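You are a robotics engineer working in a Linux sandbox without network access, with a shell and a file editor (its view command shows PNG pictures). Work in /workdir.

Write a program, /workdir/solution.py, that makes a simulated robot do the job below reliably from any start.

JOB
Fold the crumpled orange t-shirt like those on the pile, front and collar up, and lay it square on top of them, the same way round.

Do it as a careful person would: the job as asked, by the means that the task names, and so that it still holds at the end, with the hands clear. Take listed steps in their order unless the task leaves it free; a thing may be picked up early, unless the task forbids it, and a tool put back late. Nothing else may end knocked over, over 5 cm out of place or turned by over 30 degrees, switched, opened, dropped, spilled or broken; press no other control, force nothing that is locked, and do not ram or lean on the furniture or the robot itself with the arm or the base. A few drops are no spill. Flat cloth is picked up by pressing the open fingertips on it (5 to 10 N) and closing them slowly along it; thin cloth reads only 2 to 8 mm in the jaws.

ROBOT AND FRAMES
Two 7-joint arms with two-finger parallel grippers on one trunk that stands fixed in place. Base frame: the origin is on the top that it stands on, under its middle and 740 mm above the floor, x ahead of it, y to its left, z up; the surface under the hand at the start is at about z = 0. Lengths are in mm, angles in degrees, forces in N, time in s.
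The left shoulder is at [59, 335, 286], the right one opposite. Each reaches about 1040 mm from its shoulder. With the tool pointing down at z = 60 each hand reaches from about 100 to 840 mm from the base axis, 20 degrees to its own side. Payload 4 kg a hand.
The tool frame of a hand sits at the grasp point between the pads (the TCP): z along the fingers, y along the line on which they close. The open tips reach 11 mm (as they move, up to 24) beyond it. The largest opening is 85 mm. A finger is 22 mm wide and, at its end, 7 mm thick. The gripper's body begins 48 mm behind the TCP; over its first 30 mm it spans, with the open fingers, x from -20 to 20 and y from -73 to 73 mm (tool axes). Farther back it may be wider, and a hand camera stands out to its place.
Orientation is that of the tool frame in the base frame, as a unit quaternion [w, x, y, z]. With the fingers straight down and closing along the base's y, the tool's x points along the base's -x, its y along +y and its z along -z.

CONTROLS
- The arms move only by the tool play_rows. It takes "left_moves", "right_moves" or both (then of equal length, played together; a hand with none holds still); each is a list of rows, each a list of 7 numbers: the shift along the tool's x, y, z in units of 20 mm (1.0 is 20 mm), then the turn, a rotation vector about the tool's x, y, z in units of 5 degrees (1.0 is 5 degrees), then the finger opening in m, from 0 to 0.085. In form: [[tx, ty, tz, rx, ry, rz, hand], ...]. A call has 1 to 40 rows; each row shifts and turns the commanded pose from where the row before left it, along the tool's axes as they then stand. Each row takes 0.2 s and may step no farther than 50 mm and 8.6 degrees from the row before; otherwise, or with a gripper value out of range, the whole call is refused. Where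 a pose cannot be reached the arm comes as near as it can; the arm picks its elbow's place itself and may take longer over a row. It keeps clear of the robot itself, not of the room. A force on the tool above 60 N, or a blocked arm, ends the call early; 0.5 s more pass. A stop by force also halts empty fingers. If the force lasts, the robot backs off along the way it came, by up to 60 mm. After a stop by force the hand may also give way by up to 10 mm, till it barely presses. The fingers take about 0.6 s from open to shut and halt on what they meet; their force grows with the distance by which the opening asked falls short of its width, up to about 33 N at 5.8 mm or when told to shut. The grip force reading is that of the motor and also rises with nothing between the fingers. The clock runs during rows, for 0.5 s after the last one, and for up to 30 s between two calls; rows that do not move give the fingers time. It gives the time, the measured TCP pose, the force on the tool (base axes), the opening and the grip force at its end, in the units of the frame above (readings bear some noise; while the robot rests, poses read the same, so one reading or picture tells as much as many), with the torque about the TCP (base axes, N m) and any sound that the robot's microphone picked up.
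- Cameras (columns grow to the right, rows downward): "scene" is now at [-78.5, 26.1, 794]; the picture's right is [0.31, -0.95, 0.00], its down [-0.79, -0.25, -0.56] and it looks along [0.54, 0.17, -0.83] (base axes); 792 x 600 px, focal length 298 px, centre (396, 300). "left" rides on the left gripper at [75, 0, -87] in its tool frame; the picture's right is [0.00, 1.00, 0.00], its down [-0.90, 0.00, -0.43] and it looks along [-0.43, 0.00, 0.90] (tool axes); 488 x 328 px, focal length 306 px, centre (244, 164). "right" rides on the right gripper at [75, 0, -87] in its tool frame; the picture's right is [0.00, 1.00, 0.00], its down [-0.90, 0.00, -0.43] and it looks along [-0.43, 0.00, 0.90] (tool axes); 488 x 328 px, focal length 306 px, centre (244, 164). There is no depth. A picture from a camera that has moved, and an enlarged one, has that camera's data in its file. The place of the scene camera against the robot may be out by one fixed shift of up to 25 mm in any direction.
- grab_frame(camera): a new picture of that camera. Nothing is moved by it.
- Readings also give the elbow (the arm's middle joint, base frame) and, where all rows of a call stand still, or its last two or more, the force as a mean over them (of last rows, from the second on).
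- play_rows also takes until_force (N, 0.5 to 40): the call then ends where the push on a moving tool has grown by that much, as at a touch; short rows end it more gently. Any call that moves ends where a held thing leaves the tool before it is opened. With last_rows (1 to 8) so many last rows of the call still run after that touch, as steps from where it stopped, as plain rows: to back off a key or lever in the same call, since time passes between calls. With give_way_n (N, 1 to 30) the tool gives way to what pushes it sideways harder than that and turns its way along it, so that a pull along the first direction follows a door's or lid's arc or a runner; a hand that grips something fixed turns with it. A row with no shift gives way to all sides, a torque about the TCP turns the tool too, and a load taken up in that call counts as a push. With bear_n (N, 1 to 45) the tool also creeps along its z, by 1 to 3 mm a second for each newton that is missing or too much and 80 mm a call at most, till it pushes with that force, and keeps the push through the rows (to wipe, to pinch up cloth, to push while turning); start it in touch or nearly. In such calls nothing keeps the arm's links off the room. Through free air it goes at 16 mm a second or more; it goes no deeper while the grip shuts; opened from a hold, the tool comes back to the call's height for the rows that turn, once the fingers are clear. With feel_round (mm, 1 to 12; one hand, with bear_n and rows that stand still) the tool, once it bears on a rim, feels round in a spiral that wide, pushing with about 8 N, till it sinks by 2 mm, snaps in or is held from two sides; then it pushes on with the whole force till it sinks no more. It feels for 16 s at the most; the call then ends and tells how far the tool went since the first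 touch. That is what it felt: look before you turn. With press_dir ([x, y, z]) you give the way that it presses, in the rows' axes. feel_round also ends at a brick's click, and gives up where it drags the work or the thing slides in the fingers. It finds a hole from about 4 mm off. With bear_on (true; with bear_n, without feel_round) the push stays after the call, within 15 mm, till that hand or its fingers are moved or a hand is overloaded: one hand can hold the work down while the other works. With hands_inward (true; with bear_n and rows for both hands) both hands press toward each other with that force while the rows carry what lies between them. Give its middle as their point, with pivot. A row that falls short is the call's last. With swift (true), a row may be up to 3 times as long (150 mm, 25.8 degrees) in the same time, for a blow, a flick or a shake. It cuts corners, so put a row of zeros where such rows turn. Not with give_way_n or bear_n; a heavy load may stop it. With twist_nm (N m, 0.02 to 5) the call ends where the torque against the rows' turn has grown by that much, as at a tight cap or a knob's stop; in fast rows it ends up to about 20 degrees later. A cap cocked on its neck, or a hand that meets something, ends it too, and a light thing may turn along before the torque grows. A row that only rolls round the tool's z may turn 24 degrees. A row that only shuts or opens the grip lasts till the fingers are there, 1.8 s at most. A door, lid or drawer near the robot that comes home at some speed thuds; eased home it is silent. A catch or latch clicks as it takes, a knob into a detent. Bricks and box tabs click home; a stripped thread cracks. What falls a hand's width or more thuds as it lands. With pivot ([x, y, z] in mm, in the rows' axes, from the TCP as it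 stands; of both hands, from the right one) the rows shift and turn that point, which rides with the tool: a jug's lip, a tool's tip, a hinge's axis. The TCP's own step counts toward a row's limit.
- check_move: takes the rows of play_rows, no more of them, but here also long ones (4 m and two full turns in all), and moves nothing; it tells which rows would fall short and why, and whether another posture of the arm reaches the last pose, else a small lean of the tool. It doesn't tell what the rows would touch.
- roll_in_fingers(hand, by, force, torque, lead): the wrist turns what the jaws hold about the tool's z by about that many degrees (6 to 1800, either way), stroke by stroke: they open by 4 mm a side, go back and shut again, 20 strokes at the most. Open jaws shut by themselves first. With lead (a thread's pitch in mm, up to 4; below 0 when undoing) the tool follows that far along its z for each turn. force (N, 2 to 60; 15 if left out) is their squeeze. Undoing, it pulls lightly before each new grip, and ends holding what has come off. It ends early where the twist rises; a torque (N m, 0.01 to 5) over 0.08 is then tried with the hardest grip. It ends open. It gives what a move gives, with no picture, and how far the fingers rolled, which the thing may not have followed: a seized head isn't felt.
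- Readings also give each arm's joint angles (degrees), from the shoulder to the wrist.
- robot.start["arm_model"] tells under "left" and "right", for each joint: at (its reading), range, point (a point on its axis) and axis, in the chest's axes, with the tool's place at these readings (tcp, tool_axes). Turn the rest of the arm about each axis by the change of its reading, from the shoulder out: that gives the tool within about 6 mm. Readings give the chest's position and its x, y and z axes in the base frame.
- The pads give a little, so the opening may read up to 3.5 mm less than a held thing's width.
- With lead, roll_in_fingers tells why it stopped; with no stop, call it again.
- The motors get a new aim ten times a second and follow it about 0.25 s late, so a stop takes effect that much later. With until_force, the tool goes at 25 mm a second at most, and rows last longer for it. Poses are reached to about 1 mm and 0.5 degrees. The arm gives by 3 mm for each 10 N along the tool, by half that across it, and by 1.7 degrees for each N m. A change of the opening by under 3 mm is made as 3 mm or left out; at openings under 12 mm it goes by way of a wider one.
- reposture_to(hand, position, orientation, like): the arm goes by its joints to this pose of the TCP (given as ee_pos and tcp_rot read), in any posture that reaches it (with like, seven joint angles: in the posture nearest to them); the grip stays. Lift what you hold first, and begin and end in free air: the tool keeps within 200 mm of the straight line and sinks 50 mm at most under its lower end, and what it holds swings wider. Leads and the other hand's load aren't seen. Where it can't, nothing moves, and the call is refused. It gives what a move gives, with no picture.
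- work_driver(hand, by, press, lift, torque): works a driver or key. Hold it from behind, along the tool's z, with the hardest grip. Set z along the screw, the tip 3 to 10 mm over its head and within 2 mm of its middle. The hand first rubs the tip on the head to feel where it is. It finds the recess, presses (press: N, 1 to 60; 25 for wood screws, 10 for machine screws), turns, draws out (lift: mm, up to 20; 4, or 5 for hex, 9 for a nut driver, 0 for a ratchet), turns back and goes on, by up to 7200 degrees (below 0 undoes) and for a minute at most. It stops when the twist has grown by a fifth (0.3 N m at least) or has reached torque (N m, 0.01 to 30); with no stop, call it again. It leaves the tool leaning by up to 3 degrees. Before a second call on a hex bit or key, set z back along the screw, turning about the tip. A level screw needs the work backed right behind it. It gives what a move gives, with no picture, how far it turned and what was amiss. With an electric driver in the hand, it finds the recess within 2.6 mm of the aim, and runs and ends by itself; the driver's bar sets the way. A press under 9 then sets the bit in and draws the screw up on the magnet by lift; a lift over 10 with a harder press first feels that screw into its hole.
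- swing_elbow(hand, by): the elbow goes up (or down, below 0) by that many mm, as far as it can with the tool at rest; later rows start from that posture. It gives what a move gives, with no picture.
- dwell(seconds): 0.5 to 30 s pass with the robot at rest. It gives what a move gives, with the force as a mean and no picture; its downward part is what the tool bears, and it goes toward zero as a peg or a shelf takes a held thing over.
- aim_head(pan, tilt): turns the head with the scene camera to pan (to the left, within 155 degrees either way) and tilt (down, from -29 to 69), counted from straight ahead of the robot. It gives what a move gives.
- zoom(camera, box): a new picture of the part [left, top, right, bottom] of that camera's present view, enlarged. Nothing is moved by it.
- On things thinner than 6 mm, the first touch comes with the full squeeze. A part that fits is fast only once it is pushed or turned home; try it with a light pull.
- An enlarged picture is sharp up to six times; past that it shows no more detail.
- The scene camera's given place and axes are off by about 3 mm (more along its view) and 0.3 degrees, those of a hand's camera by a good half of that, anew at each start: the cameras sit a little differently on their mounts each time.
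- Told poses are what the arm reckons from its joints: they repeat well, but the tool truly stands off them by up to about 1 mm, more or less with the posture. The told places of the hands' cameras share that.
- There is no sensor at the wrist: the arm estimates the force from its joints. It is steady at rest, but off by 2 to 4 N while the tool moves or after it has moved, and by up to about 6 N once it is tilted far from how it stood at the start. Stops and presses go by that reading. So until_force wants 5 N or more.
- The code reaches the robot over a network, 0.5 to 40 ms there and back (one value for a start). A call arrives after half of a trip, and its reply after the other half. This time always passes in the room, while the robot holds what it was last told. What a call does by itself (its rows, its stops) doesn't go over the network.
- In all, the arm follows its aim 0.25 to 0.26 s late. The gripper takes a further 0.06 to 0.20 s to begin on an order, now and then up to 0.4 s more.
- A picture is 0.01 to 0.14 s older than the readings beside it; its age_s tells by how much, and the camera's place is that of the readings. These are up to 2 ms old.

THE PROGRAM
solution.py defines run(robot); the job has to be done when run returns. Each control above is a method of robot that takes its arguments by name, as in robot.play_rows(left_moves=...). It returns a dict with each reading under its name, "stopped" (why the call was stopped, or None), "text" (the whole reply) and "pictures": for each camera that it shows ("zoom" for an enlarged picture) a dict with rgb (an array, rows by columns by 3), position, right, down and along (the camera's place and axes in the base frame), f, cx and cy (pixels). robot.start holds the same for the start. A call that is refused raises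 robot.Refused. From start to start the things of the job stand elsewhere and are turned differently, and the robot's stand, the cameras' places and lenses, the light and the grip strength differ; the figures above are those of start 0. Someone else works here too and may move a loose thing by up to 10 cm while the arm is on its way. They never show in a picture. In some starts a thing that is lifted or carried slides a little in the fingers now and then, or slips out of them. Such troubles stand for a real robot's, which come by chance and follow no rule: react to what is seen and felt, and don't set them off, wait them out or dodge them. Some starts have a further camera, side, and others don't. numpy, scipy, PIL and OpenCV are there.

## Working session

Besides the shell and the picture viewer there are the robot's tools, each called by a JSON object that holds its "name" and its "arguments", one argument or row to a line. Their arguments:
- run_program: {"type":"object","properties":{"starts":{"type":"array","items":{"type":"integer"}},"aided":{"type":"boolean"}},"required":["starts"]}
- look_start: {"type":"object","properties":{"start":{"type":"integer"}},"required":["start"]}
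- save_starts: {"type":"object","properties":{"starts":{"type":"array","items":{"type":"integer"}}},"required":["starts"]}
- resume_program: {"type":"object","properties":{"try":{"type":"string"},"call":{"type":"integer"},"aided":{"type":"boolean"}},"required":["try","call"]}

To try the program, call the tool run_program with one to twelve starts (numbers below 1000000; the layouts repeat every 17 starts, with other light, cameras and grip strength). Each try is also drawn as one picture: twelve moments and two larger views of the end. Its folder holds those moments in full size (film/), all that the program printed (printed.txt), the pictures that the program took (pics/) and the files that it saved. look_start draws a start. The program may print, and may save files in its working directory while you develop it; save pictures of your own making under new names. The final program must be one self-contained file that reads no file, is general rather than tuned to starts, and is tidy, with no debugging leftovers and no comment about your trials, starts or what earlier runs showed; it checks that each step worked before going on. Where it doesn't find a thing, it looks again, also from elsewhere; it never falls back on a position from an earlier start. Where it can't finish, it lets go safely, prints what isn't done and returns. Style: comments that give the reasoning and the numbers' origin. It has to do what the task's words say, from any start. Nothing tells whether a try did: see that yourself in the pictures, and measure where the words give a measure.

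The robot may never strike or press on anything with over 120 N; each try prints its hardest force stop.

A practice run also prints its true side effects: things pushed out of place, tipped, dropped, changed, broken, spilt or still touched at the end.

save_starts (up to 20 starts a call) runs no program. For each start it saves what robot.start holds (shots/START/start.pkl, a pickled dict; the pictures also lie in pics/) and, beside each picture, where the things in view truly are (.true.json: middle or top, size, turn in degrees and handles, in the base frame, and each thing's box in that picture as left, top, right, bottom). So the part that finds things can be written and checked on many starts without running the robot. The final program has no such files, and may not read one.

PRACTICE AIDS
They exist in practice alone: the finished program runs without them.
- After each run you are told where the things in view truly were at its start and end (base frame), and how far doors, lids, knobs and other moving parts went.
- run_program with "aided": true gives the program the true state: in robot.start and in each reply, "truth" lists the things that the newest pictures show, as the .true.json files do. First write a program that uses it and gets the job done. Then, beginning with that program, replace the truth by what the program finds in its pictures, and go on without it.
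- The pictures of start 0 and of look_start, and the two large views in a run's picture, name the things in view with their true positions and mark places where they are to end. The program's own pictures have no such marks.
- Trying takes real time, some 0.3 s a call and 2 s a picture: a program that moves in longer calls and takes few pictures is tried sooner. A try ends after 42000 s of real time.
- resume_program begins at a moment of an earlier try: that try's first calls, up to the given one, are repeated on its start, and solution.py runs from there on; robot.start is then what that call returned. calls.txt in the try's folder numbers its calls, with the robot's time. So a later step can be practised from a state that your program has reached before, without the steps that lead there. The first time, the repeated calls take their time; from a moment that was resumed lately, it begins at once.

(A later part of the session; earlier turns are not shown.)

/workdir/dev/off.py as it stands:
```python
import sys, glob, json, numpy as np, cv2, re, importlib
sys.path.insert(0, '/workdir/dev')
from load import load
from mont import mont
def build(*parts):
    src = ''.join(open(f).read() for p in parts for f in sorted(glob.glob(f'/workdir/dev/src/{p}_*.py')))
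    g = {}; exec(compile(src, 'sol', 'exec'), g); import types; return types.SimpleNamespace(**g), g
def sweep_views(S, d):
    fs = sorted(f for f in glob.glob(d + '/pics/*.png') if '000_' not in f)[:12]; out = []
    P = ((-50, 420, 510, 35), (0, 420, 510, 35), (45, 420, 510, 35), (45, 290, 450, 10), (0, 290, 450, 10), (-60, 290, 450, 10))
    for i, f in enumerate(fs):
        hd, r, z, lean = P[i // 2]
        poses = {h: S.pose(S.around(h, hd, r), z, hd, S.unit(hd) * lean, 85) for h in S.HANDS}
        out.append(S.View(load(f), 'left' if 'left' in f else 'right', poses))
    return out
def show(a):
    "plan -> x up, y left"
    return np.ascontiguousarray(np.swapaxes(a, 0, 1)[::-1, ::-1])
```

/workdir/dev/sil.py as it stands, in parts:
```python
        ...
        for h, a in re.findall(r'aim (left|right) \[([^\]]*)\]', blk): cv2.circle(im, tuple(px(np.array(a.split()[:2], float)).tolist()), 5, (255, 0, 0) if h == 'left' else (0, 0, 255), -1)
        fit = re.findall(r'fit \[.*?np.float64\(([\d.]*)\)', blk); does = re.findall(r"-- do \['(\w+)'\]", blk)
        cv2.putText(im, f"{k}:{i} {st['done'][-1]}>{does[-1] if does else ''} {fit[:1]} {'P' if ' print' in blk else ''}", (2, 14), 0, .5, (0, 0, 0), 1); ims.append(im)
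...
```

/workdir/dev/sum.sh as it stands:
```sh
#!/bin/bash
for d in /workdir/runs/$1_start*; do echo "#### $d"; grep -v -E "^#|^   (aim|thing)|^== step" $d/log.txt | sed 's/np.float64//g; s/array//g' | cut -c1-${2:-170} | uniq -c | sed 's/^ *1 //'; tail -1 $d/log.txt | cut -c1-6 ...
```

View /workdir/dev/m.png

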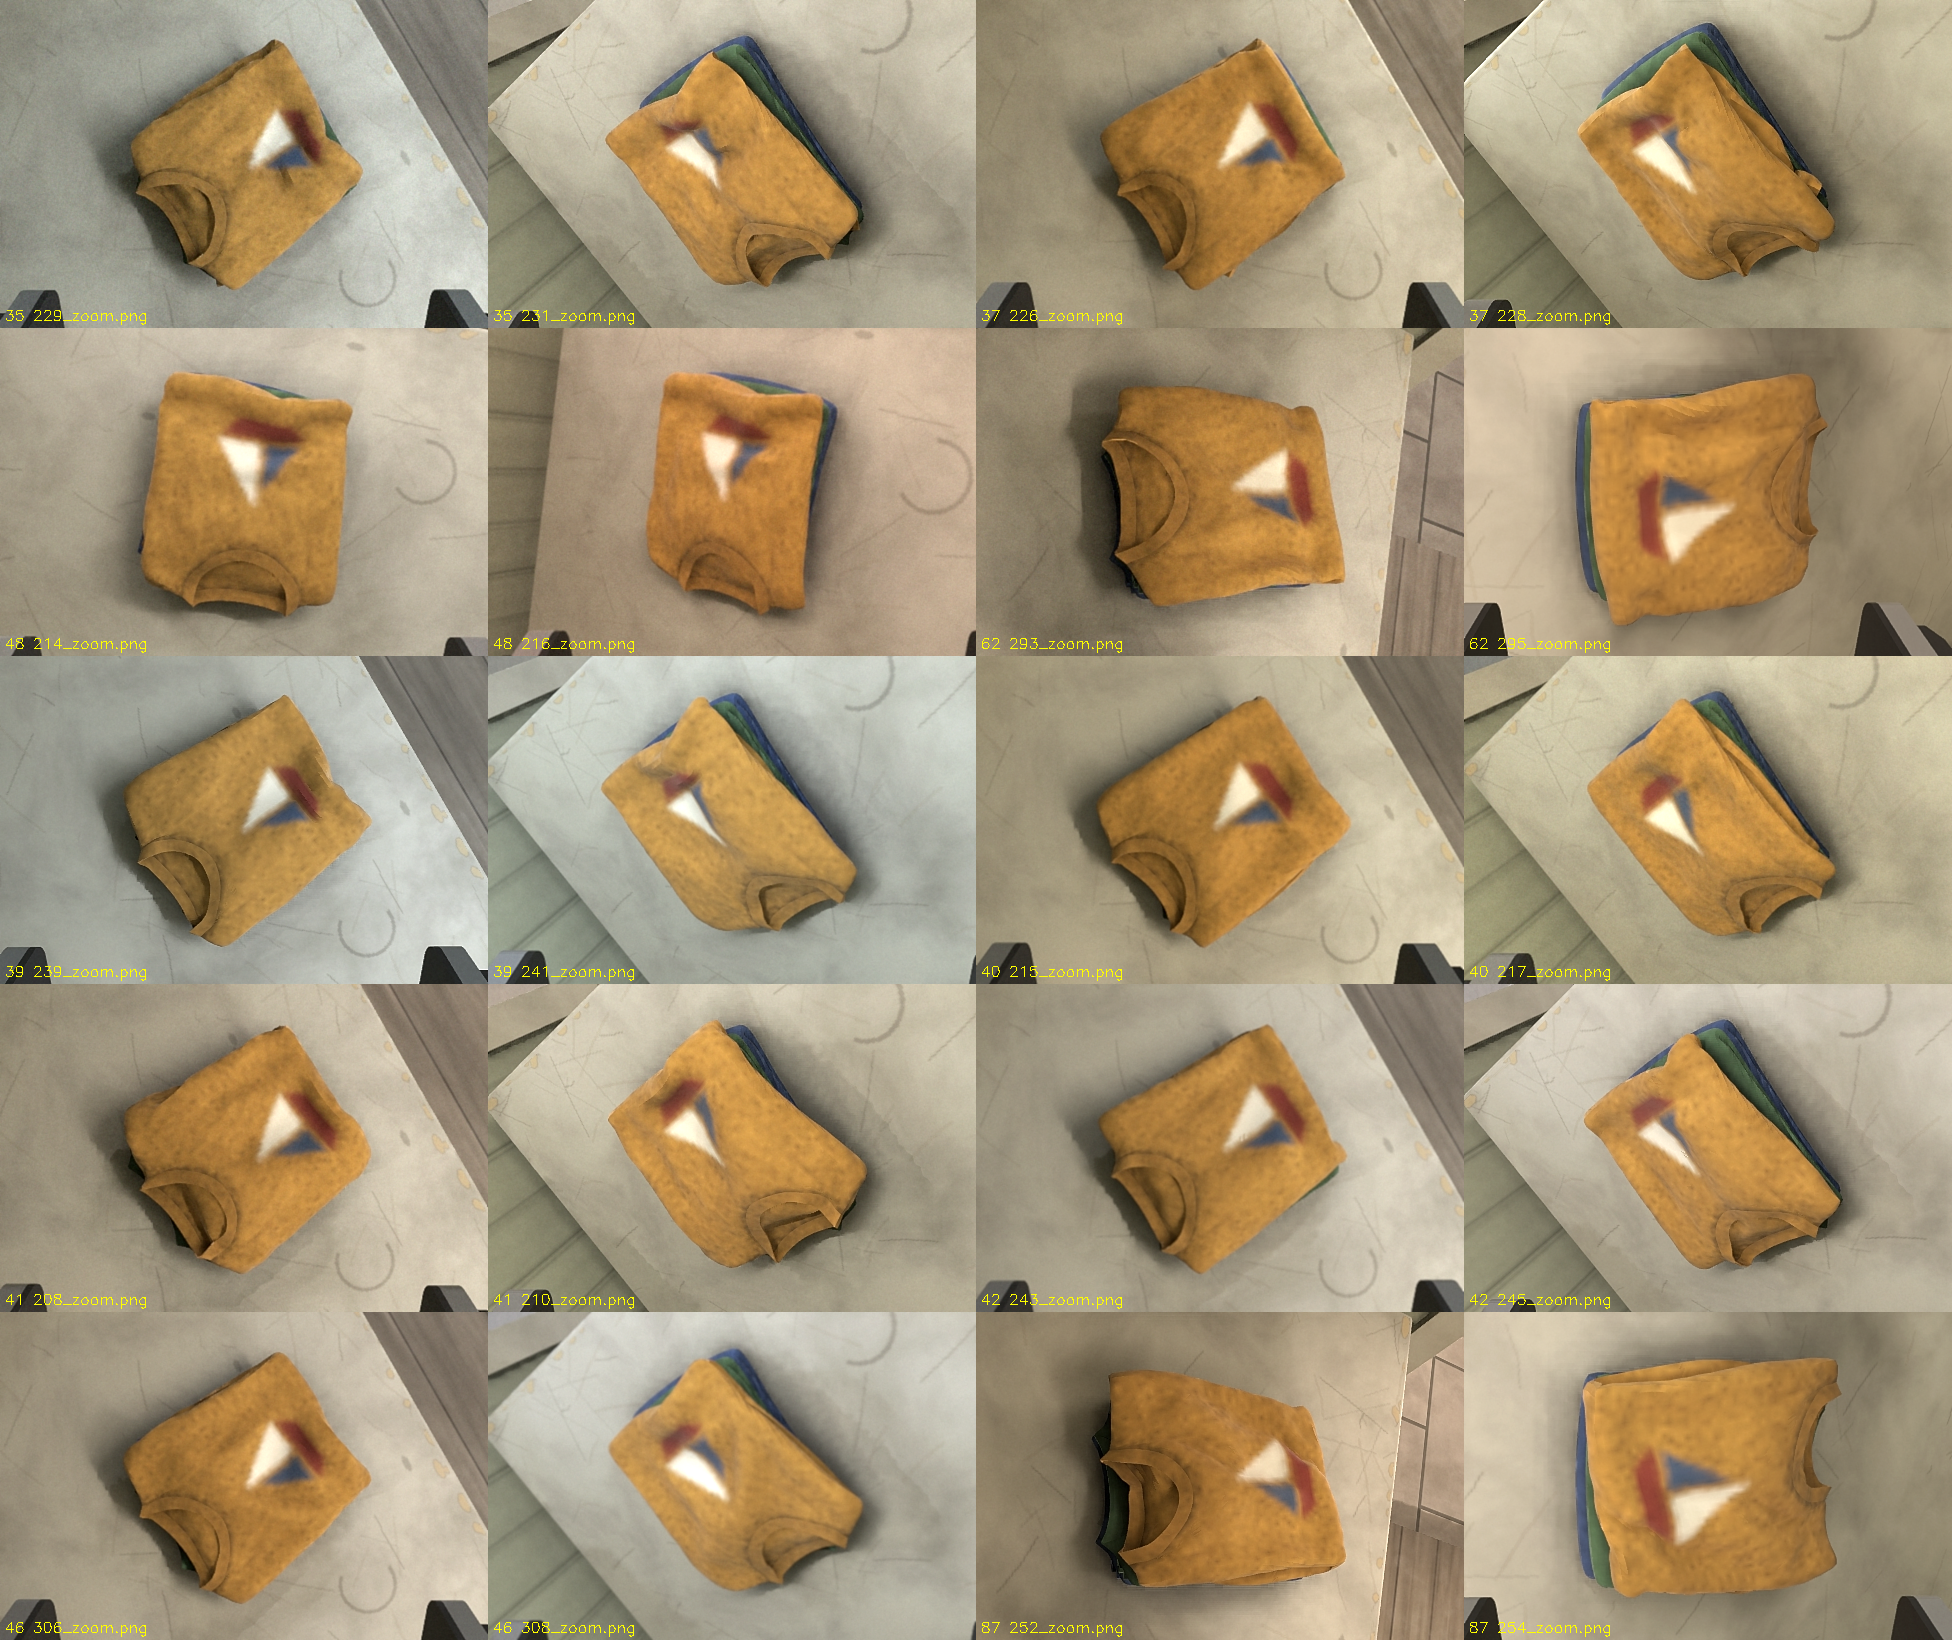

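View /workdir/runs/027_start41/film.png

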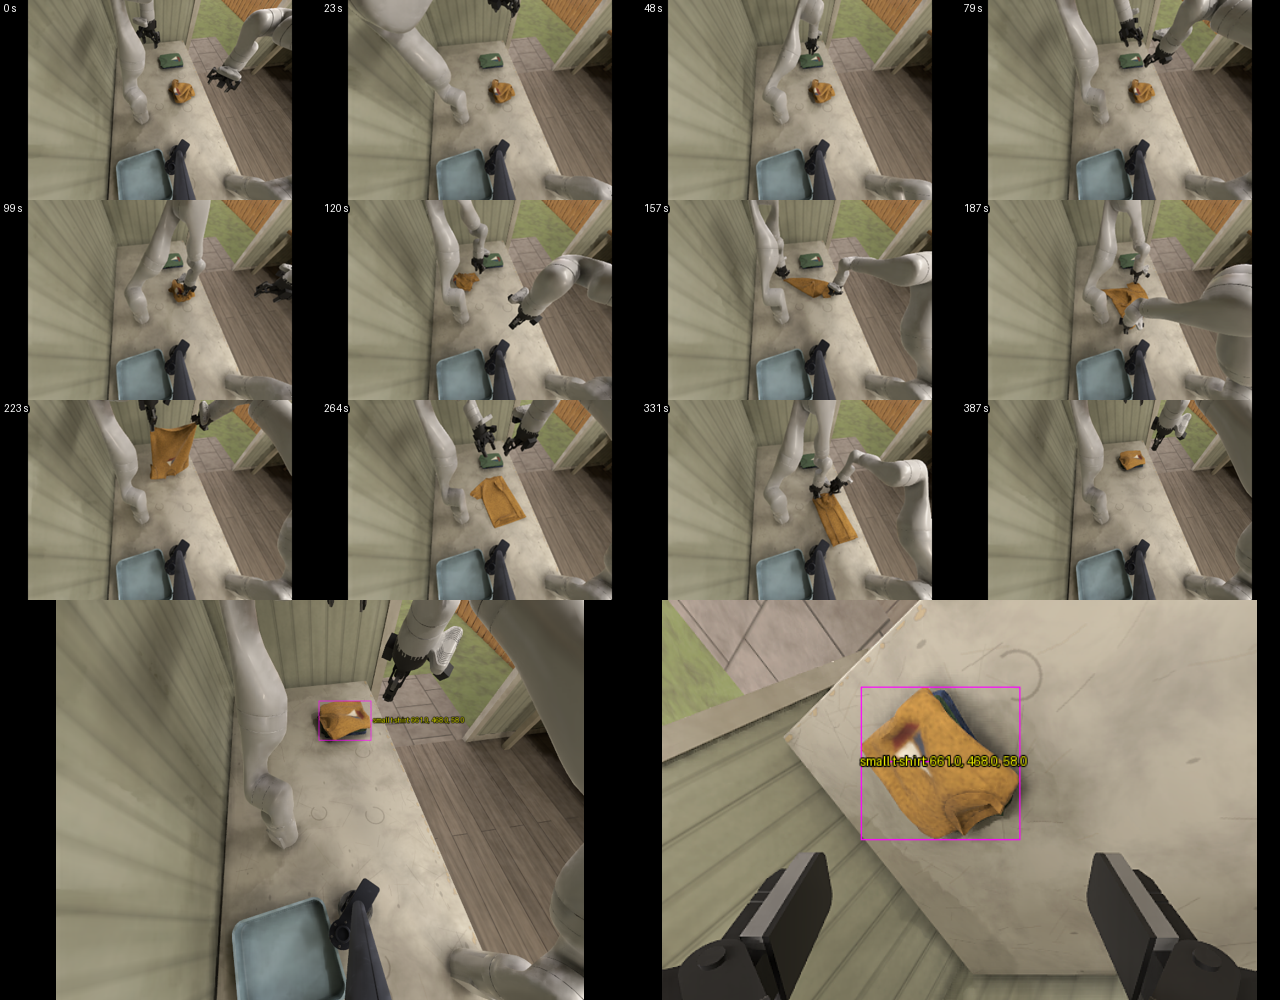

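```bash
cd /workdir/runs; ls 027_start41/film; for s in 35 37 48 62 39 40 41 42 46 87 44 60; do echo "$s $(awk '/^-- do \[.half/{p=1} p&&/print area/{q=1} q&&/ own /{print; exit}' 027_start$s/log.txt | sed 's/.* own/own/')"; done; echo; grep -n "find_pile" 027_start*/log.txt | sed 's/np.float64//g; s/array//g' | cut -c1-170;  awk '/^-- do \[.half/{p=1} p{print}' 027_start60/log.txt | grep -v "pic " | sed 's/np.float64//g; s/array//g' | cut -c1-230
```

```text
00_0s.png
01_23s.png
02_48s.png
03_79s.png
04_99s.png
05_120s.png
06_157s.png
07_187s.png
08_223s.png
09_264s.png
10_331s.png
11_387s.png
35 own [[212, -148, 12], [114, -102, 4], [147, -36, 14], [244, -42, 20]] neck [160.0, -155.0, 2.0] open 0.28 top 42.0 corners [[151, 67, 19], [77, -97, 3], [250, -179, 3], [329, -4, 25]]
37 own [[200, -178, 3], [106, -99, 3], [179, -27, 5], [243, -83, 12]] neck [130.0, -154.0, 2.0] open 0.29 top 37.0 corners [[167, 71, 11], [58, -77, 7], [226, -194, 13], [318, -38, 6]]
48 own [[157, -135, 13], [95, -86, 8], [149, 3, 9], [201, -38, 11]] neck [122.0, -133.0, 5.0] open 0.29 top 36.0 corners [[154, 99, 17], [53, -84, 14], [204, -166, 12], [306, -3, 19]]
62 own [[362, 177, 10], [461, 158, 7], [367, 101, 5], [432, 85, 11]] neck [406.0, 196.0, 4.0] open 0.29 top 39.0 corners [[494, 172, 18], [320, 196, 23], [280, -4, 14], [470, -25, 6]]
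39 own [[201, -168, 11], [127, -114, 6], [204, -107, 19], [260, -78, 9]] neck [150.0, -178.0, 2.0] open 0.3 top 43.0 corners [[166, 62, 18], [69, -122, 18], [215, -201, 16], [326, -27, 18]]
40 own [[202, -176, 9], [118, -108, 9], [166, -58, 5], [247, -102, 12]] neck [149.0, -170.0, 2.0] open 0.3 top 36.0 corners [[176, 66, 7], [72, -120, 7], [220, -202, 13], [336, -45, 12]]
41 own [[159, -181, 4], [92, -135, 13], [174, -90, 5], [192, -141, 7]] neck [115.0, -192.0, 2.0] open 0.29 top 37.0 corners [[173, 42, 16], [54, -123, 17], [198, -233, 10], [315, -79, 16]]
42 own [[188, -162, 10], [120, -103, 10], [153, -42, 9], [283, -76, 12]] neck [140.0, -159.0, 2.0] open 0.28 top 41.0 corners [[183, 71, 18], [74, -106, 24], [225, -193, 4], [329, -34, 24]]
46 own [[193, -164, 13], [118, -113, 8], [185, -76, 5], [153, -53, 13]] neck [154.0, -160.0, 3.0] open 0.28 top 41.0 corners [[170, 69, 9], [77, -113, 25], [227, -195, 23], [329, -36, 5]]
87 own [[378, 196, 11], [456, 177, 13], [407, 115, 9], [329, 102, 10]] neck [400.0, 213.0, 2.0] open 0.27 top 41.0 corners [[505, 166, 8], [324, 208, 9], [293, 25, 9], [452, -15, 12]]
44 own [[142, -188, 13], [79, -135, 1], [134, -73, 15], [220, -126, 8]] neck [101.0, -186.0, 2.0] open 0.27 top 40.0 corners [[153, 31, 23], [40, -139, 20], [197, -226, 9], [296, -66, 21]]
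60 own [[308, 204, 14], [396, 179, 10], [343, 109, 11], [282, 119, 8]] neck [361.0, 207.0, 2.0] open 0.27 top 38.0 corners [[447, 170, 8], [281, 229, 23], [225, 28, 13], [394, -19, 19]]

027_start35/log.txt:36:   find_pile {'frame': ([656., 480.,  47.]), 'size': ([189., 226.]), 'top': (41.30038399654403), 'body': ([182., 214.])}
027_start35/log.txt:242:   find_pile {'frame': ([658., 483.,  48.]), 'size': ([190., 229.]), 'top': (41.30038399654403), 'body': ([183., 217.])}
027_start37/log.txt:36:   find_pile {'frame': ([656., 485.,  47.]), 'size': ([190., 227.]), 'top': (40.800047999952), 'body': ([183., 215.])}
027_start37/log.txt:240:   find_pile {'frame': ([654., 485.,  47.]), 'size': ([189., 228.]), 'top': (40.800047999952), 'body': ([182., 216.])}
027_start39/log.txt:36:   find_pile {'frame': ([653., 484.,  47.]), 'size': ([192., 230.]), 'top': (39.10009599980799), 'body': ([185., 218.])}
027_start39/log.txt:259:   find_pile {'frame': ([652., 483.,  47.]), 'size': ([192., 230.]), 'top': (39.10009599980799), 'body': ([185., 218.])}
027_start40/log.txt:36:   find_pile {'frame': ([658., 484.,  47.]), 'size': ([190., 226.]), 'top': (38.300431996112025), 'body': ([183., 214.])}
027_start40/log.txt:221:   find_pile {'frame': ([656., 484.,  48.]), 'size': ([189., 228.]), 'top': (38.300431996112025), 'body': ([182., 216.])}
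027_start41/log.txt:36:   find_pile {'frame': ([651., 482.,  47.]), 'size': ([189., 227.]), 'top': (41.000479990880166), 'body': ([182., 215.])}
027_start41/log.txt:216:   find_pile {'frame': ([653., 482.,  47.]), 'size': ([190., 228.]), 'top': (41.000479990880166), 'body': ([183., 216.])}
027_start42/log.txt:36:   find_pile {'frame': ([656., 484.,  47.]), 'size': ([192., 230.]), 'top': (39.10086398444828), 'body': ([185., 218.])}
027_start42/log.txt:263:   find_pile {'frame': ([656., 485.,  48.]), 'size': ([192., 229.]), 'top': (39.10086398444828), 'body': ([185., 217.])}
027_start44/log.txt:36:   find_pile {'frame': ([658., 481.,  47.]), 'size': ([191., 228.]), 'top': (37.1), 'body': ([184., 216.])}
027_start46/log.txt:36:   find_pile {'frame': ([655., 484.,  47.]), 'size': ([189., 228.]), 'top': (40.5006239862723), 'body': ([182., 216.])}
027_start46/log.txt:336:   find_pile {'frame': ([655., 484.,  47.]), 'size': ([190., 229.]), 'top': (40.5006239862723), 'body': ([183., 217.])}
027_start48/log.txt:36:   find_pile {'frame': ([617., 446.,  47.]), 'size': ([189., 226.]), 'top': (41.30119997000075), 'body': ([182., 214.])}
027_start48/log.txt:224:   find_pile {'frame': ([620., 445.,  47.]), 'size': ([188., 228.]), 'top': (41.30119997000075), 'body': ([181., 216.])}
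027_start60/log.txt:33:   find_pile {'frame': ([  81., -500.,  -90.]), 'size': ([194., 228.]), 'top': (39.238977265655244), 'body': ([187., 216.])}
027_start60/log.txt:334:   find_pile {'frame': ([  79., -505.,  -90.]), 'size': ([192., 228.]), 'top': (39.238977265655244), 'body': ([185., 216.])}
027_start60/log.txt:345:   find_pile {'frame': ([ 391., -430.,  -55.]), 'size': ([191., 226.]), 'top': (39.238977265655244), 'body': ([184., 214.])}
027_start60/log.txt:377:   find_pile {'frame': ([ 406., -446.,  -54.]), 'size': ([228., 238.]), 'top': (39.238977265655244), 'body': ([221., 226.])}
027_start62/log.txt:32:   find_pile {'frame': ([ 129., -557.,  -88.]), 'size': ([189., 226.]), 'top': (39.489151025528166), 'body': ([182., 214.])}
027_start62/log.txt:299:   find_pile {'frame': ([ 126., -556.,  -88.]), 'size': ([191., 227.]), 'top': (39.489151025528166), 'body': ([184., 215.])}
027_start62/log.txt:310:   find_pile {'frame': ([ 287., -520.,  -72.]), 'size': ([193., 227.]), 'top': (39.489151025528166), 'body': ([186., 215.])}
027_start87/log.txt:32:   find_pile {'frame': ([ 127., -555.,  -90.]), 'size': ([188., 224.]), 'top': (40.77048045390887), 'body': ([181., 212.])}
027_start87/log.txt:238:   find_pile {'frame': ([ 128., -554.,  -90.]), 'size': ([190., 230.]), 'top': (40.77048045390887), 'body': ([183., 218.])}
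027_start87/log.txt:249:   find_pile {'frame': ([ 286., -529.,  -75.]), 'size': ([191., 225.]), 'top': (40.77048045390887), 'body': ([184., 213.])}
-- do ['half'] t=506.5 rating 3.4
#219 [3039s t=510.8 cpu0.6] approach16  [211,-235,117] F[0,1,-1] o61.9 g0 q[62,55,-25,59,16,76,106] | [335,-255,116] F[1,0,2] o61.2 g0 q[1,23,-6,122,-9,47,-9]
#220 [3041s t=513.4 cpu0.0] straighten0  [212,-236,117] F[1,0,-2] o61.9 g0 q[73,52,1,60,-5,75,119] | [336,-255,116] F[0,0,2] o61.2 g0 q[1,23,-6,122,-9,47,-9]
   aim left [ 216. -197.    2.  171.   -6.    6.   60.] moved 5
   aim right [ 335. -229.    2.  351.  -13.    7.   60.] moved -5
#223 [3049s t=515.4 cpu0.0] pinch4  [212,-229,23] F[0,-1,2] o59.5 g1 q[72,59,-1,65,-4,64,119] | [334,-261,23] F[1,1,5] o61.7 g0 q[1,37,-6,126,-10,30,-7]
#224 [3063s t=517.3 cpu0.0] pinch7  [218,-202,28] F[0,-4,5] o13.2 g3 q[71,55,-1,72,-3,60,120] | [340,-232,29] F[0,-2,6] o12.5 g1 q[4,37,-6,124,-11,32,-10]
#225 [3123s t=522.8 cpu0.0] pinch1  [219,-200,28] F[0,-2,6] o6.0 g9 q[71,55,-1,72,-3,60,120] | [340,-231,29] F[-1,0,6] o6.5 g9 q[4,37,-7,124,-11,32,-10]
#226 [3158s t=526.8 cpu0.1] lead16  [276,176,44] F[1,-2,0] o4.1 g24 q[51,29,12,135,1,21,128] | [404,157,47] F[-1,1,1] o4.3 g24 q[47,54,-4,73,-10,53,-53]
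#227 [3171s t=528.7 cpu0.0] release7  [286,229,114] F[0,-1,-2] o16.1 g0 q[42,15,12,135,7,34,133] | [413,209,117] F[0,1,1] o16.3 g0 q[50,54,-3,56,-9,69,-58]
== step after call 227 things [(([411., 393.]), 724), (([  73., -513.]), 417)] ['side', 'side', 'half']
#228 [3174s t=531.7 cpu0.1] look_at12  [377,207,258] F[0,1,1] o85.2 g0 q[7,21,24,108,-41,85,146] | [327,66,340] F[-1,2,2] o85.2 g0 q[56,16,-10,83,16,73,-59]
#229 [3175s t=533.5 cpu0.0] straighten0  [377,206,259] F[1,1,2] o85.2 g0 q[-12,20,-1,108,-36,79,139] | [328,66,341] F[0,2,1] o85.2 g0 q[56,17,-10,83,16,73,-59]
   print area 2872 at [  0. -34.] views 1
   squared [([336., 104., 169.]), ([186., 205.]), (16.0)] print
   faces_up True print
#235 [3179s t=537.5 cpu0.1] look_at11  [398,10,332] F[2,1,1] o85.2 g0 q[8,22,-14,90,-38,76,126] | [433,-382,339] F[0,0,1] o85.2 g0 q[-10,9,15,94,-21,80,38]
#236 [3180s t=540.8 cpu0.0] look_at10  [279,-247,416] F[4,1,0] o85.2 g0 q[36,40,-23,53,-37,85,109] | [91,-602,340] F[1,1,2] o85.2 g0 q[-63,9,39,96,-14,97,110]
#237 [3181s t=543.0 cpu0.0] straighten0  [279,-247,416] F[4,1,0] o85.2 g0 q[44,38,-4,53,-50,90,114] | [91,-602,340] F[1,0,2] o85.2 g0 q[-63,9,39,96,-14,97,110]
#238 [3183s t=546.2 cpu0.0] straighten0  [279,-247,416] F[4,1,0] o85.2 g0 q[44,38,-4,53,-50,90,114] | [91,-602,340] F[-1,0,2] o85.2 g0 q[-92,9,5,95,-11,96,104]
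   find_pile {'frame': ([  79., -505.,  -90.]), 'size': ([192., 228.]), 'top': (39.238977265655244), 'body': ([185., 216.])}
#240 [3185s t=548.8 cpu0.5] approach7  [171,-86,261] F[1,-1,0] o85.2 g0 q[79,19,5,92,-2,69,92] | [-72,-512,130] F[1,0,2] o60.0 g0 q[-111,23,14,123,-1,57,126]
#241 [3186s t=550.1 cpu0.0] push4  [172,-86,261] F[1,-1,0] o85.2 g0 q[79,19,5,92,-2,69,92] | [-72,-511,35] F[0,0,2] o60.0 g0 q[-114,37,11,127,-5,39,128]
#242 [3193s t=556.5 cpu0.0] push29  [172,-86,261] F[1,-1,0] o85.2 g0 q[79,19,5,92,-2,69,92] | [269,-510,34] F[-1,1,0] o60.0 g0 q[-66,37,-7,128,-28,32,86]
#243 [3194s t=557.4 cpu0.0] push2  [172,-86,261] F[1,-1,0] o85.2 g0 q[79,19,5,92,-2,69,92] | [247,-512,36] F[2,0,2] o60.5 g0 q[-70,36,-6,130,-27,31,88]
#244 [3194s t=558.3 cpu0.0] push2  [172,-86,261] F[1,-1,0] o85.2 g0 q[79,19,5,92,-2,69,92] | [248,-512,112] F[0,0,2] o60.0 g0 q[-67,24,-4,127,-22,46,81]
#245 [3196s t=561.7 cpu0.1] look_at14  [321,-304,418] F[0,1,-1] o85.2 g0 q[60,36,2,44,-22,77,100] | [426,-522,340] F[1,-1,1] o83.3 g0 q[-50,29,-27,69,1,100,132]
#246 [3197s t=563.5 cpu0.0] straighten0  [321,-303,418] F[0,1,-1] o85.2 g0 q[60,36,2,44,-22,77,100] | [426,-522,340] F[0,0,1] o83.3 g0 q[-36,26,-2,69,-8,101,141]
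   thing {'name': 'folded small t-shirt', 'centre': [391.0, -428.0, 31.0], 'size': [189.0, 229.0, 21.0], 'yaw': -55.0, 'tilt': 0, 'foot_top_z': [21.0, 42.0]}
   thing {'name': 'folded small t-shirt', 'centre': [361.0, -448.0, 10.0], 'size': [189.0, 229.0, 21.0], 'yaw': -56.0, 'tilt': 0, 'foot_top_z': [-2.0, 22.0]}
   find_pile {'frame': ([ 391., -430.,  -55.]), 'size': ([191., 226.]), 'top': (39.238977265655244), 'body': ([184., 214.])}
-- do ['stack'] t=563.5 rating 1.8
#248 [3200s t=567.0 cpu0.4] approach10  [300,-126,264] F[-1,0,-1] o60.7 g0 q[78,23,25,89,-14,60,31] | [484,-250,226] F[0,2,2] o60.0 g0 q[0,15,-2,107,-16,49,54]
#249 [3201s t=568.9 cpu0.0] straighten0  [300,-126,264] F[0,0,-1] o60.7 g0 q[60,22,-1,88,-2,58,20] | [484,-250,227] F[0,2,2] o60.0 g0 q[0,15,-2,107,-16,49,54]
#250 [3202s t=571.7 cpu0.0] approach9  [251,21,122] F[-1,-1,-1] o38.9 g0 q[85,25,20,118,7,41,-60] | [383,-4,122] F[0,2,1] o37.9 g0 q[43,31,8,103,-22,46,-32]
#251 [3203s t=573.3 cpu0.0] straighten0  [251,21,121] F[-1,-1,-1] o38.9 g0 q[70,24,2,117,18,42,-72] | [383,-4,123] F[0,2,1] o37.9 g0 q[43,31,8,103,-22,46,-32]
   aim left [260.  43.   4. 709.  12.   7.  39.] moved 1
   aim right [383.  11.   4. 709.  -5.  10.  39.] moved -8
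#254 [3208s t=574.7 cpu0.0] pinch4  [252,21,28] F[0,0,4] o39.1 g1 q[73,37,5,121,24,26,-80] | [382,-12,27] F[0,-1,6] o38.4 g0 q[39,41,3,108,-27,31,-24]
#255 [3230s t=577.0 cpu0.0] pinch6  [255,39,31] F[0,-2,9] o11.5 g4 q[72,36,6,124,25,24,-80] | [386,6,30] F[-1,-2,7] o12.5 g5 q[42,42,4,105,-26,34,-27]
#256 [3241s t=577.9 cpu0.0] pinch1  [255,39,31] F[-1,-1,10] o7.9 g17 q[72,36,6,124,25,24,-80] | [385,7,31] F[0,-1,9] o8.4 g15 q[41,42,4,105,-26,33,-27]
#257 [3269s t=581.1 cpu0.0] lead13  [285,185,243] F[0,-2,-2] o6.5 g13 q[57,7,1,117,21,70,-55] | [419,151,236] F[-1,-1,1] o6.5 g10 q[20,38,-16,90,-52,52,-10]
#258 [3300s t=585.2 cpu0.1] carry14  [450,-306,307] F[0,-1,-1] o6.0 g13 q[59,49,-10,36,18,74,-11] | [517,-418,305] F[0,1,1] o6.5 g10 q[-26,14,10,104,-45,62,2]
#259 [3343s t=589.5 cpu0.0] lead14  [289,-421,84] F[2,0,1] o6.0 g12 q[72,67,-10,38,17,59,-26] | [357,-531,83] F[0,1,2] o6.5 g10 q[-41,31,15,120,-41,44,32]
#260 [3357s t=591.4 cpu0.0] release7  [257,-443,134] F[0,-1,0] o31.9 g0 q[76,68,-9,24,16,70,-27] | [325,-554,152] F[0,0,0] o32.4 g0 q[-42,23,20,116,-32,56,28]
Trying again: a move ended early: a hand fell short
#261 [3358s t=592.5 cpu0.0] let_go2  [261,-440,118] F[0,0,1] o31.9 g0 q[68,62,-16,44,12,50,-23] | [323,-553,116] F[1,2,2] o32.4 g0 q[-52,26,15,123,-45,48,47]
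#262 [3358s t=593.4 cpu0.0] let_go1  [261,-440,117] F[-1,0,1] o38.9 g0 q[68,62,-16,44,12,51,-23] | [323,-553,116] F[0,2,2] o39.1 g0 q[-52,26,15,123,-45,48,47]
#263 [3359s t=594.5 cpu0.0] let_go2  [261,-440,163] F[2,-1,0] o38.9 g0 q[69,61,-16,40,11,57,-23] | [323,-553,163] F[0,0,2] o39.1 g0 q[-50,20,17,120,-39,55,39]
== step after call 263 things [(([416., 399.]), 715), (([ 359., -444.]), 449), (([  16., -570.]), 53), (([  -4., -448.]), 47)] ['side', 'half', 'drop']
#264 [3361s t=598.5 cpu0.1] look_at13  [330,25,499] F[-1,0,0] o85.2 g0 q[56,5,-3,68,15,95,-54] | [421,-143,340] F[0,1,2] o85.2 g0 q[-8,8,-14,100,-30,70,32]
#267 [3364s t=602.0 cpu0.2] look_at9  [295,-313,422] F[2,-1,0] o85.2 g0 q[70,34,-10,45,15,75,-52] | [369,-469,263] F[2,0,2] o85.2 g0 q[-18,9,7,106,-1,68,1]
#270 [3366s t=604.4 cpu0.2] look_at4  [291,-314,419] F[0,-1,0] o85.2 g0 q[79,31,-3,56,28,66,-61] | [363,-604,340] F[0,1,2] o85.2 g0 q[-43,14,19,89,-26,84,25]
#272 [3368s t=606.3 cpu0.4] look_at1  [290,-315,419] F[0,-1,0] o85.2 g0 q[78,33,-4,50,26,71,-59] | [377,-590,340] F[1,0,1] o85.2 g0 q[-41,16,18,86,-24,86,23]
   find_pile {'frame': ([ 406., -446.,  -54.]), 'size': ([228., 238.]), 'top': (39.238977265655244), 'body': ([221., 226.])}
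layout {'shift': ([0., 0.]), 'side': -1, 'flat': ([336., 180., 174.]), 'drags': {'left': ([210., 201., 194.]), 'right': ([ 266., -275.,  346.])}, 'spread': ([ 294., -205.,  354.]), 'spread_side': -1, 'planned_cramp': (0.9786609949
   hem None print
-- do ['heap'] t=606.3 rating 0.6
#274 [3395s t=626.4 cpu16.6] approach11  [532,95,348] F[-1,0,1] o85.2 g0 q[38,6,7,106,16,30,-61] | [386,-517,262] F[1,1,0] o75.6 g0 q[-30,12,12,104,-16,66,26]
#275 [3396s t=629.2 cpu0.0] approach11  [363,505,260] F[0,1,0] o85.2 g0 q[-2,9,33,107,-6,65,-38] | [381,-429,166] F[0,1,3] o61.7 g0 q[-16,15,4,118,-4,47,23]
#276 [3416s t=634.0 cpu0.0] feel31 stopped in row 22 (right hand): the force on the tool changed by as much as was asked; the commanded pose now lies on th [364,504,260] F[0,1,-1] o85.2 g0 q[-2,9,33,107,-6,66,-38] | [382,-429,70] 
#277 [3458s t=636.7 cpu0.0] pinch7  [364,504,260] F[0,1,-1] o85.2 g0 q[-2,9,33,107,-6,66,-38] | [382,-429,74] F[1,1,7] o13.2 g3 q[-18,27,2,125,-7,29,26]
#278 [3487s t=638.1 cpu0.0] pinch1  [364,504,260] F[0,1,-1] o85.2 g0 q[-2,9,33,107,-6,66,-38] | [382,-428,74] F[1,2,7] o8.9 g25 q[-17,27,3,125,-6,29,25]
#279 [3566s t=643.4 cpu0.0] carry20  [364,504,260] F[0,1,-1] o85.2 g0 q[-2,9,33,107,-6,66,-38] | [365,143,516] F[0,1,1] o8.4 g23 q[47,25,-30,43,22,94,2]
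#280 [3608s t=647.2 cpu0.0] lead16  [364,504,260] F[0,1,-1] o85.2 g0 q[-2,9,33,107,-6,65,-38] | [274,-276,37] F[0,3,10] o8.4 g22 q[1,34,-12,133,6,30,10]
#281 [3634s t=649.8 cpu0.0] release7  [364,504,260] F[0,1,-1] o85.2 g0 q[-2,9,33,107,-6,66,-38] | [266,-308,106] F[0,0,2] o16.3 g1 q[-6,21,-14,132,5,44,16]
capped
```

```bash
cd /workdir/runs; for s in 62 87; do echo "== $s"; grep -E "push|thing \{.*folded|find_pile" 027_start$s/log.txt | sed 's/np.float64//g; s/array//g; s/\] [a-z0-9]*  .* | /] /' | cut -c1-200; done; grep -n -A3 "^ *2[0-9][0-9]" 027_start62/calls.txt | sed -n 1,12p | cut -c1-300; echo; awk '/^-- do \[.spread.*rating 14.6/{p=1} p{print; n++} n>8{exit}' 027_start62/log.txt | cut -c1-250; grep -E "^layout" 027_start{60,62,87}/log.txt | sed 's/np.float64//g; s/array//g' | cut -c1-330; cat ../dev/sil.py
```

```text
== 62
   thing {'name': 'folded small t-shirt', 'centre': [129.0, -555.0, 31.0], 'size': [189.0, 229.0, 21.0], 'yaw': -89.0, 'tilt': 0, 'foot_top_z': [21.0, 42.0]}
   thing {'name': 'folded small t-shirt', 'centre': [128.0, -563.0, 10.0], 'size': [189.0, 229.0, 21.0], 'yaw': -91.0, 'tilt': 0, 'foot_top_z': [-2.0, 22.0]}
   find_pile {'frame': ([ 129., -557.,  -88.]), 'size': ([189., 226.]), 'top': (39.489151025528166), 'body': ([182., 214.])}
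   find_pile {'frame': ([ 126., -556.,  -88.]), 'size': ([191., 227.]), 'top': (39.489151025528166), 'body': ([184., 215.])}
#211 [2762s t=475.6 cpu0.0] [-25,-566,30] F[-1,1,0] o60.3 g0 q[-120,37,-10,127,6,34,107]
#212 [2767s t=479.3 cpu0.0] [158,-561,34] F[-2,1,0] o60.3 g0 q[-92,35,-16,131,-4,27,84]
#213 [2767s t=480.2 cpu0.0] [135,-561,31] F[0,0,0] o60.3 g0 q[-96,36,-16,132,-2,27,87]
#214 [2768s t=481.1 cpu0.0] [136,-560,114] F[0,1,0] o60.3 g0 q[-99,22,-18,128,-5,44,87]
   thing {'name': 'folded small t-shirt', 'centre': [285.0, -517.0, 31.0], 'size': [189.0, 229.0, 21.0], 'yaw': -72.0, 'tilt': 0, 'foot_top_z': [21.0, 42.0]}
   thing {'name': 'folded small t-shirt', 'centre': [277.0, -522.0, 10.0], 'size': [189.0, 229.0, 21.0], 'yaw': -74.0, 'tilt': 0, 'foot_top_z': [-2.0, 22.0]}
   find_pile {'frame': ([ 287., -520.,  -72.]), 'size': ([193., 227.]), 'top': (39.489151025528166), 'body': ([186., 215.])}
#245 [2999s t=527.1 cpu0.0] [430,-473,28] F[-1,0,1] o61.1 g0 q[-12,41,8,109,1,38,-144]
#246 [3020s t=530.8 cpu0.0] [252,-530,29] F[0,0,0] o60.3 g0 q[-31,33,10,134,8,18,-130]
#247 [3024s t=531.7 cpu0.0] [274,-524,27] F[0,-1,0] o60.3 g0 q[-28,34,10,132,6,20,-132]
#248 [3024s t=532.8 cpu0.0] [273,-524,114] F[0,0,0] o60.3 g0 q[-28,20,9,127,7,39,-131]
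   thing {'name': 'folded small t-shirt', 'centre': [133.0, -573.0, 31.0], 'size': [189.0, 229.0, 21.0], 'yaw': -71.0, 'tilt': 0, 'foot_top_z': [21.0, 42.0]}
   thing {'name': 'folded small t-shirt', 'centre': [138.0, -574.0, 10.0], 'size': [189.0, 229.0, 21.0], 'yaw': -72.0, 'tilt': 0, 'foot_top_z': [-2.0, 22.0]}
== 87
   thing {'name': 'folded small t-shirt', 'centre': [129.0, -555.0, 31.0], 'size': [189.0, 229.0, 21.0], 'yaw': -89.0, 'tilt': 0, 'foot_top_z': [21.0, 42.0]}
   thing {'name': 'folded small t-shirt', 'centre': [128.0, -563.0, 10.0], 'size': [189.0, 229.0, 21.0], 'yaw': -91.0, 'tilt': 0, 'foot_top_z': [-2.0, 22.0]}
   find_pile {'frame': ([ 127., -555.,  -90.]), 'size': ([188., 224.]), 'top': (40.77048045390887), 'body': ([181., 212.])}
   find_pile {'frame': ([ 128., -554.,  -90.]), 'size': ([190., 230.]), 'top': (40.77048045390887), 'body': ([183., 218.])}
#173 [2605s t=393.1 cpu0.0] [-24,-558,32] F[-1,0,-1] o59.3 g0 q[-113,35,0,129,-4,33,118]
#174 [2610s t=396.8 cpu0.0] [158,-559,32] F[-2,2,2] o59.7 g1 q[-86,34,-7,132,-15,27,94]
#175 [2611s t=397.8 cpu0.0] [136,-558,31] F[1,1,-1] o59.3 g0 q[-90,34,-7,133,-14,27,97]
#176 [2612s t=399.5 cpu0.0] [137,-558,113] F[1,-1,-2] o59.3 g0 q[-89,20,-6,129,-12,44,93]
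   thing {'name': 'folded small t-shirt', 'centre': [287.0, -526.0, 31.0], 'size': [189.0, 229.0, 21.0], 'yaw': -75.0, 'tilt': 0, 'foot_top_z': [21.0, 42.0]}
   thing {'name': 'folded small t-shirt', 'centre': [280.0, -528.0, 10.0], 'size': [189.0, 229.0, 21.0], 'yaw': -77.0, 'tilt': 0, 'foot_top_z': [-2.0, 22.0]}
   find_pile {'frame': ([ 286., -529.,  -75.]), 'size': ([191., 225.]), 'top': (40.77048045390887), 'body': ([184., 213.])}
#207 [2926s t=452.0 cpu0.0] [430,-489,28] F[-2,2,2] o62.0 g0 q[-16,41,5,107,3,39,-146]
#208 [2952s t=455.8 cpu0.0] [256,-536,27] F[1,2,0] o58.9 g0 q[-33,33,8,132,8,20,-132]
#209 [2954s t=456.7 cpu0.0] [278,-532,28] F[-1,2,-2] o58.9 g0 q[-30,34,8,130,6,22,-134]
#210 [2955s t=457.7 cpu0.0] [276,-531,114] F[0,2,-1] o58.9 g0 q[-31,20,7,126,7,40,-133]
   thing {'name': 'folded small t-shirt', 'centre': [135.0, -573.0, 31.0], 'size': [189.0, 229.0, 21.0], 'yaw': -74.0, 'tilt': 0, 'foot_top_z': [21.0, 42.0]}
   thing {'name': 'folded small t-shirt', 'centre': [140.0, -572.0, 10.0], 'size': [189.0, 229.0, 21.0], 'yaw': -75.0, 'tilt': 0, 'foot_top_z': [-2.0, 22.0]}
200:200 460.1 s play_rows
201:201 462.0 s play_rows
202:202 464.9 s play_rows
203:203 464.9 s grab_frame
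204:204 465.1 s grab_frame
205:205 465.1 s zoom
206:206 465.1 s grab_frame
207:207 465.1 s zoom
208:208 469.7 s play_rows
209:209 469.7 s grab_frame
210:210 474.2 s play_rows
211:211 475.6 s play_rows

-- do ['spread'] t=158.6 rating 14.6
#66 [1089s t=162.2 cpu0.6] approach12  [448,329,260] F[0,1,-1] o84.8 g0 q[25,15,33,101,-9,68,10] | [450,-329,261] F[1,0,0] o85.3 g0 q[1,14,1,99,0,67,0]
#67 [1090s t=164.4 cpu0.0] straighten0  [448,329,260] F[0,0,0] o84.8 g0 q[2,14,3,100,-1,67,1] | [450,-329,261] F[1,0,0] o85.3 g0 q[1,14,1,99,0,67,0]
Trying again: no free way for the hands
#68 [1091s t=165.4 cpu0.4] let_go1  [448,329,260] F[0,0,0] o84.8 g0 q[2,14,3,100,-1,67,1] | [450,-329,261] F[1,0,0] o85.3 g0 q[1,14,1,99,0,67,0]
#69 [1091s t=166.2 cpu0.0] let_go1  [448,329,260] F[0,0,0] o84.8 g0 q[2,14,3,100,-1,67,1] | [450,-329,261] F[1,0,0] o85.3 g0 q[1,14,1,99,0,67,0]
== step after call 69 things [(array([420., 350.]), 712), (array([ 118., -564.]), 404)] ['heap', 'tip', 'spread']
#70 [1093s t=169.7 cpu0.1] look_at11  [278,-94,342] F[-1,0,-1] o84.8 g0 q[42,12,-25,91,7,60,-6] | [445,-185,341] F[0,0,0] o85.3 g0 q[3,19,-8,81,-14,88,12]
#71 pic left cpu0.0 own [[362, -31, 9], [136, 69, 3], [481, -14, 7], [191, -323, 24]] neck [378.0, -254.0, 2.0] open 0.6 top 37.0 corners [[428, -227, 2], [479, -3, 5], [132, 72, 12], [171, -327, 10]]
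027_start60/log.txt:layout {'shift': ([  0., 200.]), 'side': -1, 'flat': ([350., 145., 170.]), 'drags': {'left': ([406.,  96., 184.]), 'right': ([ 441., -429.,   10.])}, 'spread': ([ 294., -205.,  354.]), 'spread_side': -1, 'planned_cramp': (0.02572906932279827)}
027_start60/log.txt:layout {'shift': ([0., 0.]), 'side': -1, 'flat': ([336., 180., 174.]), 'drags': {'left': ([210., 201., 194.]), 'right': ([ 266., -275.,  346.])}, 'spread': ([ 294., -205.,  354.]), 'spread_side': -1, 'planned_cramp': (0.9786609949772096)}
027_start62/log.txt:layout {'shift': ([  0., 160.]), 'side': -1, 'flat': ([399., 110., 170.]), 'drags': {'left': ([504., 110., 174.]), 'right': ([ 476., -464.,    6.])}, 'spread': ([ 196., -135.,  276.]), 'spread_side': -1, 'planned_cramp': (0.0)}
027_start87/log.txt:layout {'shift': ([  0., 160.]), 'side': -1, 'flat': ([399., 110., 170.]), 'drags': {'left': ([406.,  89., 184.]), 'right': ([ 455., -394.,    6.])}, 'spread': ([ 196., -135.,  276.]), 'spread_side': -1, 'planned_cramp': (0.0)}
"""sil.py run 'k k' : the silhouettes seen at each step, in the frame of the last stroke"""
from off import *
import zlib, base64, pickle
S, g = build('[a-i]'); ims = []
for k in sys.argv[2].split():
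    d = f'/workdir/runs/{sys.argv[1]}_start{k}'; log = open(d + '/log.txt').read()
    ns = sorted(int(re.findall(r'shirt_(\d+)', f)[0]) for f in glob.glob(d + '/shirt_*.txt'))
    for i, blk in enumerate(log.split('== step after call ')[1:]):
        c0 = int(blk.split()[0]); later = [n for n in ns if n > c0]
        if not later: continue
        o = np.loadtxt(f'{d}/shirt_{later[0]}.txt').reshape(-1, 2); st = pickle.loads(zlib.decompress(base64.b64decode(open(f'{d}/state_{c0}.txt').read())))['job']
        f = st['frame'] if st['frame'] is not None else np.array([*(o.mean(0) - (0, 200)), 0])
        im = np.full((300, 300, 3), 255, 'u1'); px = lambda p: np.rint(S.to_local(f, p) * (.5, -.5) + (150, 270)).astype(np.int32)
        cv2.fillPoly(im, [px(o)], (40, 150, 250))
        for h, a in re.findall(r'aim (left|right) \[([^\]]*)\]', blk): cv2.circle(im, tuple(px(np.array(a.split()[:2], float)).tolist()), 5, (255, 0, 0) if h == 'left' else (0, 0, 255), -1)
        fit = re.findall(r'fit \[.*?np.float64\(([\d.]*)\)', blk); does = re.findall(r"-- do \['(\w+)'\]", blk)
        cv2.putText(im, f"{k}:{i} {st['done'][-1]}>{does[-1] if does else ''} {fit[:1]} {'P' if ' print' in blk else ''}", (2, 14), 0, .5, (0, 0, 0), 1); ims.append(im)
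mont(ims, 'm.png', 8, 240, 240)
```

```bash
cd /workdir/dev; python3 sil.py 027 "60 62 87 46 44"
```

```text
(no output)
```

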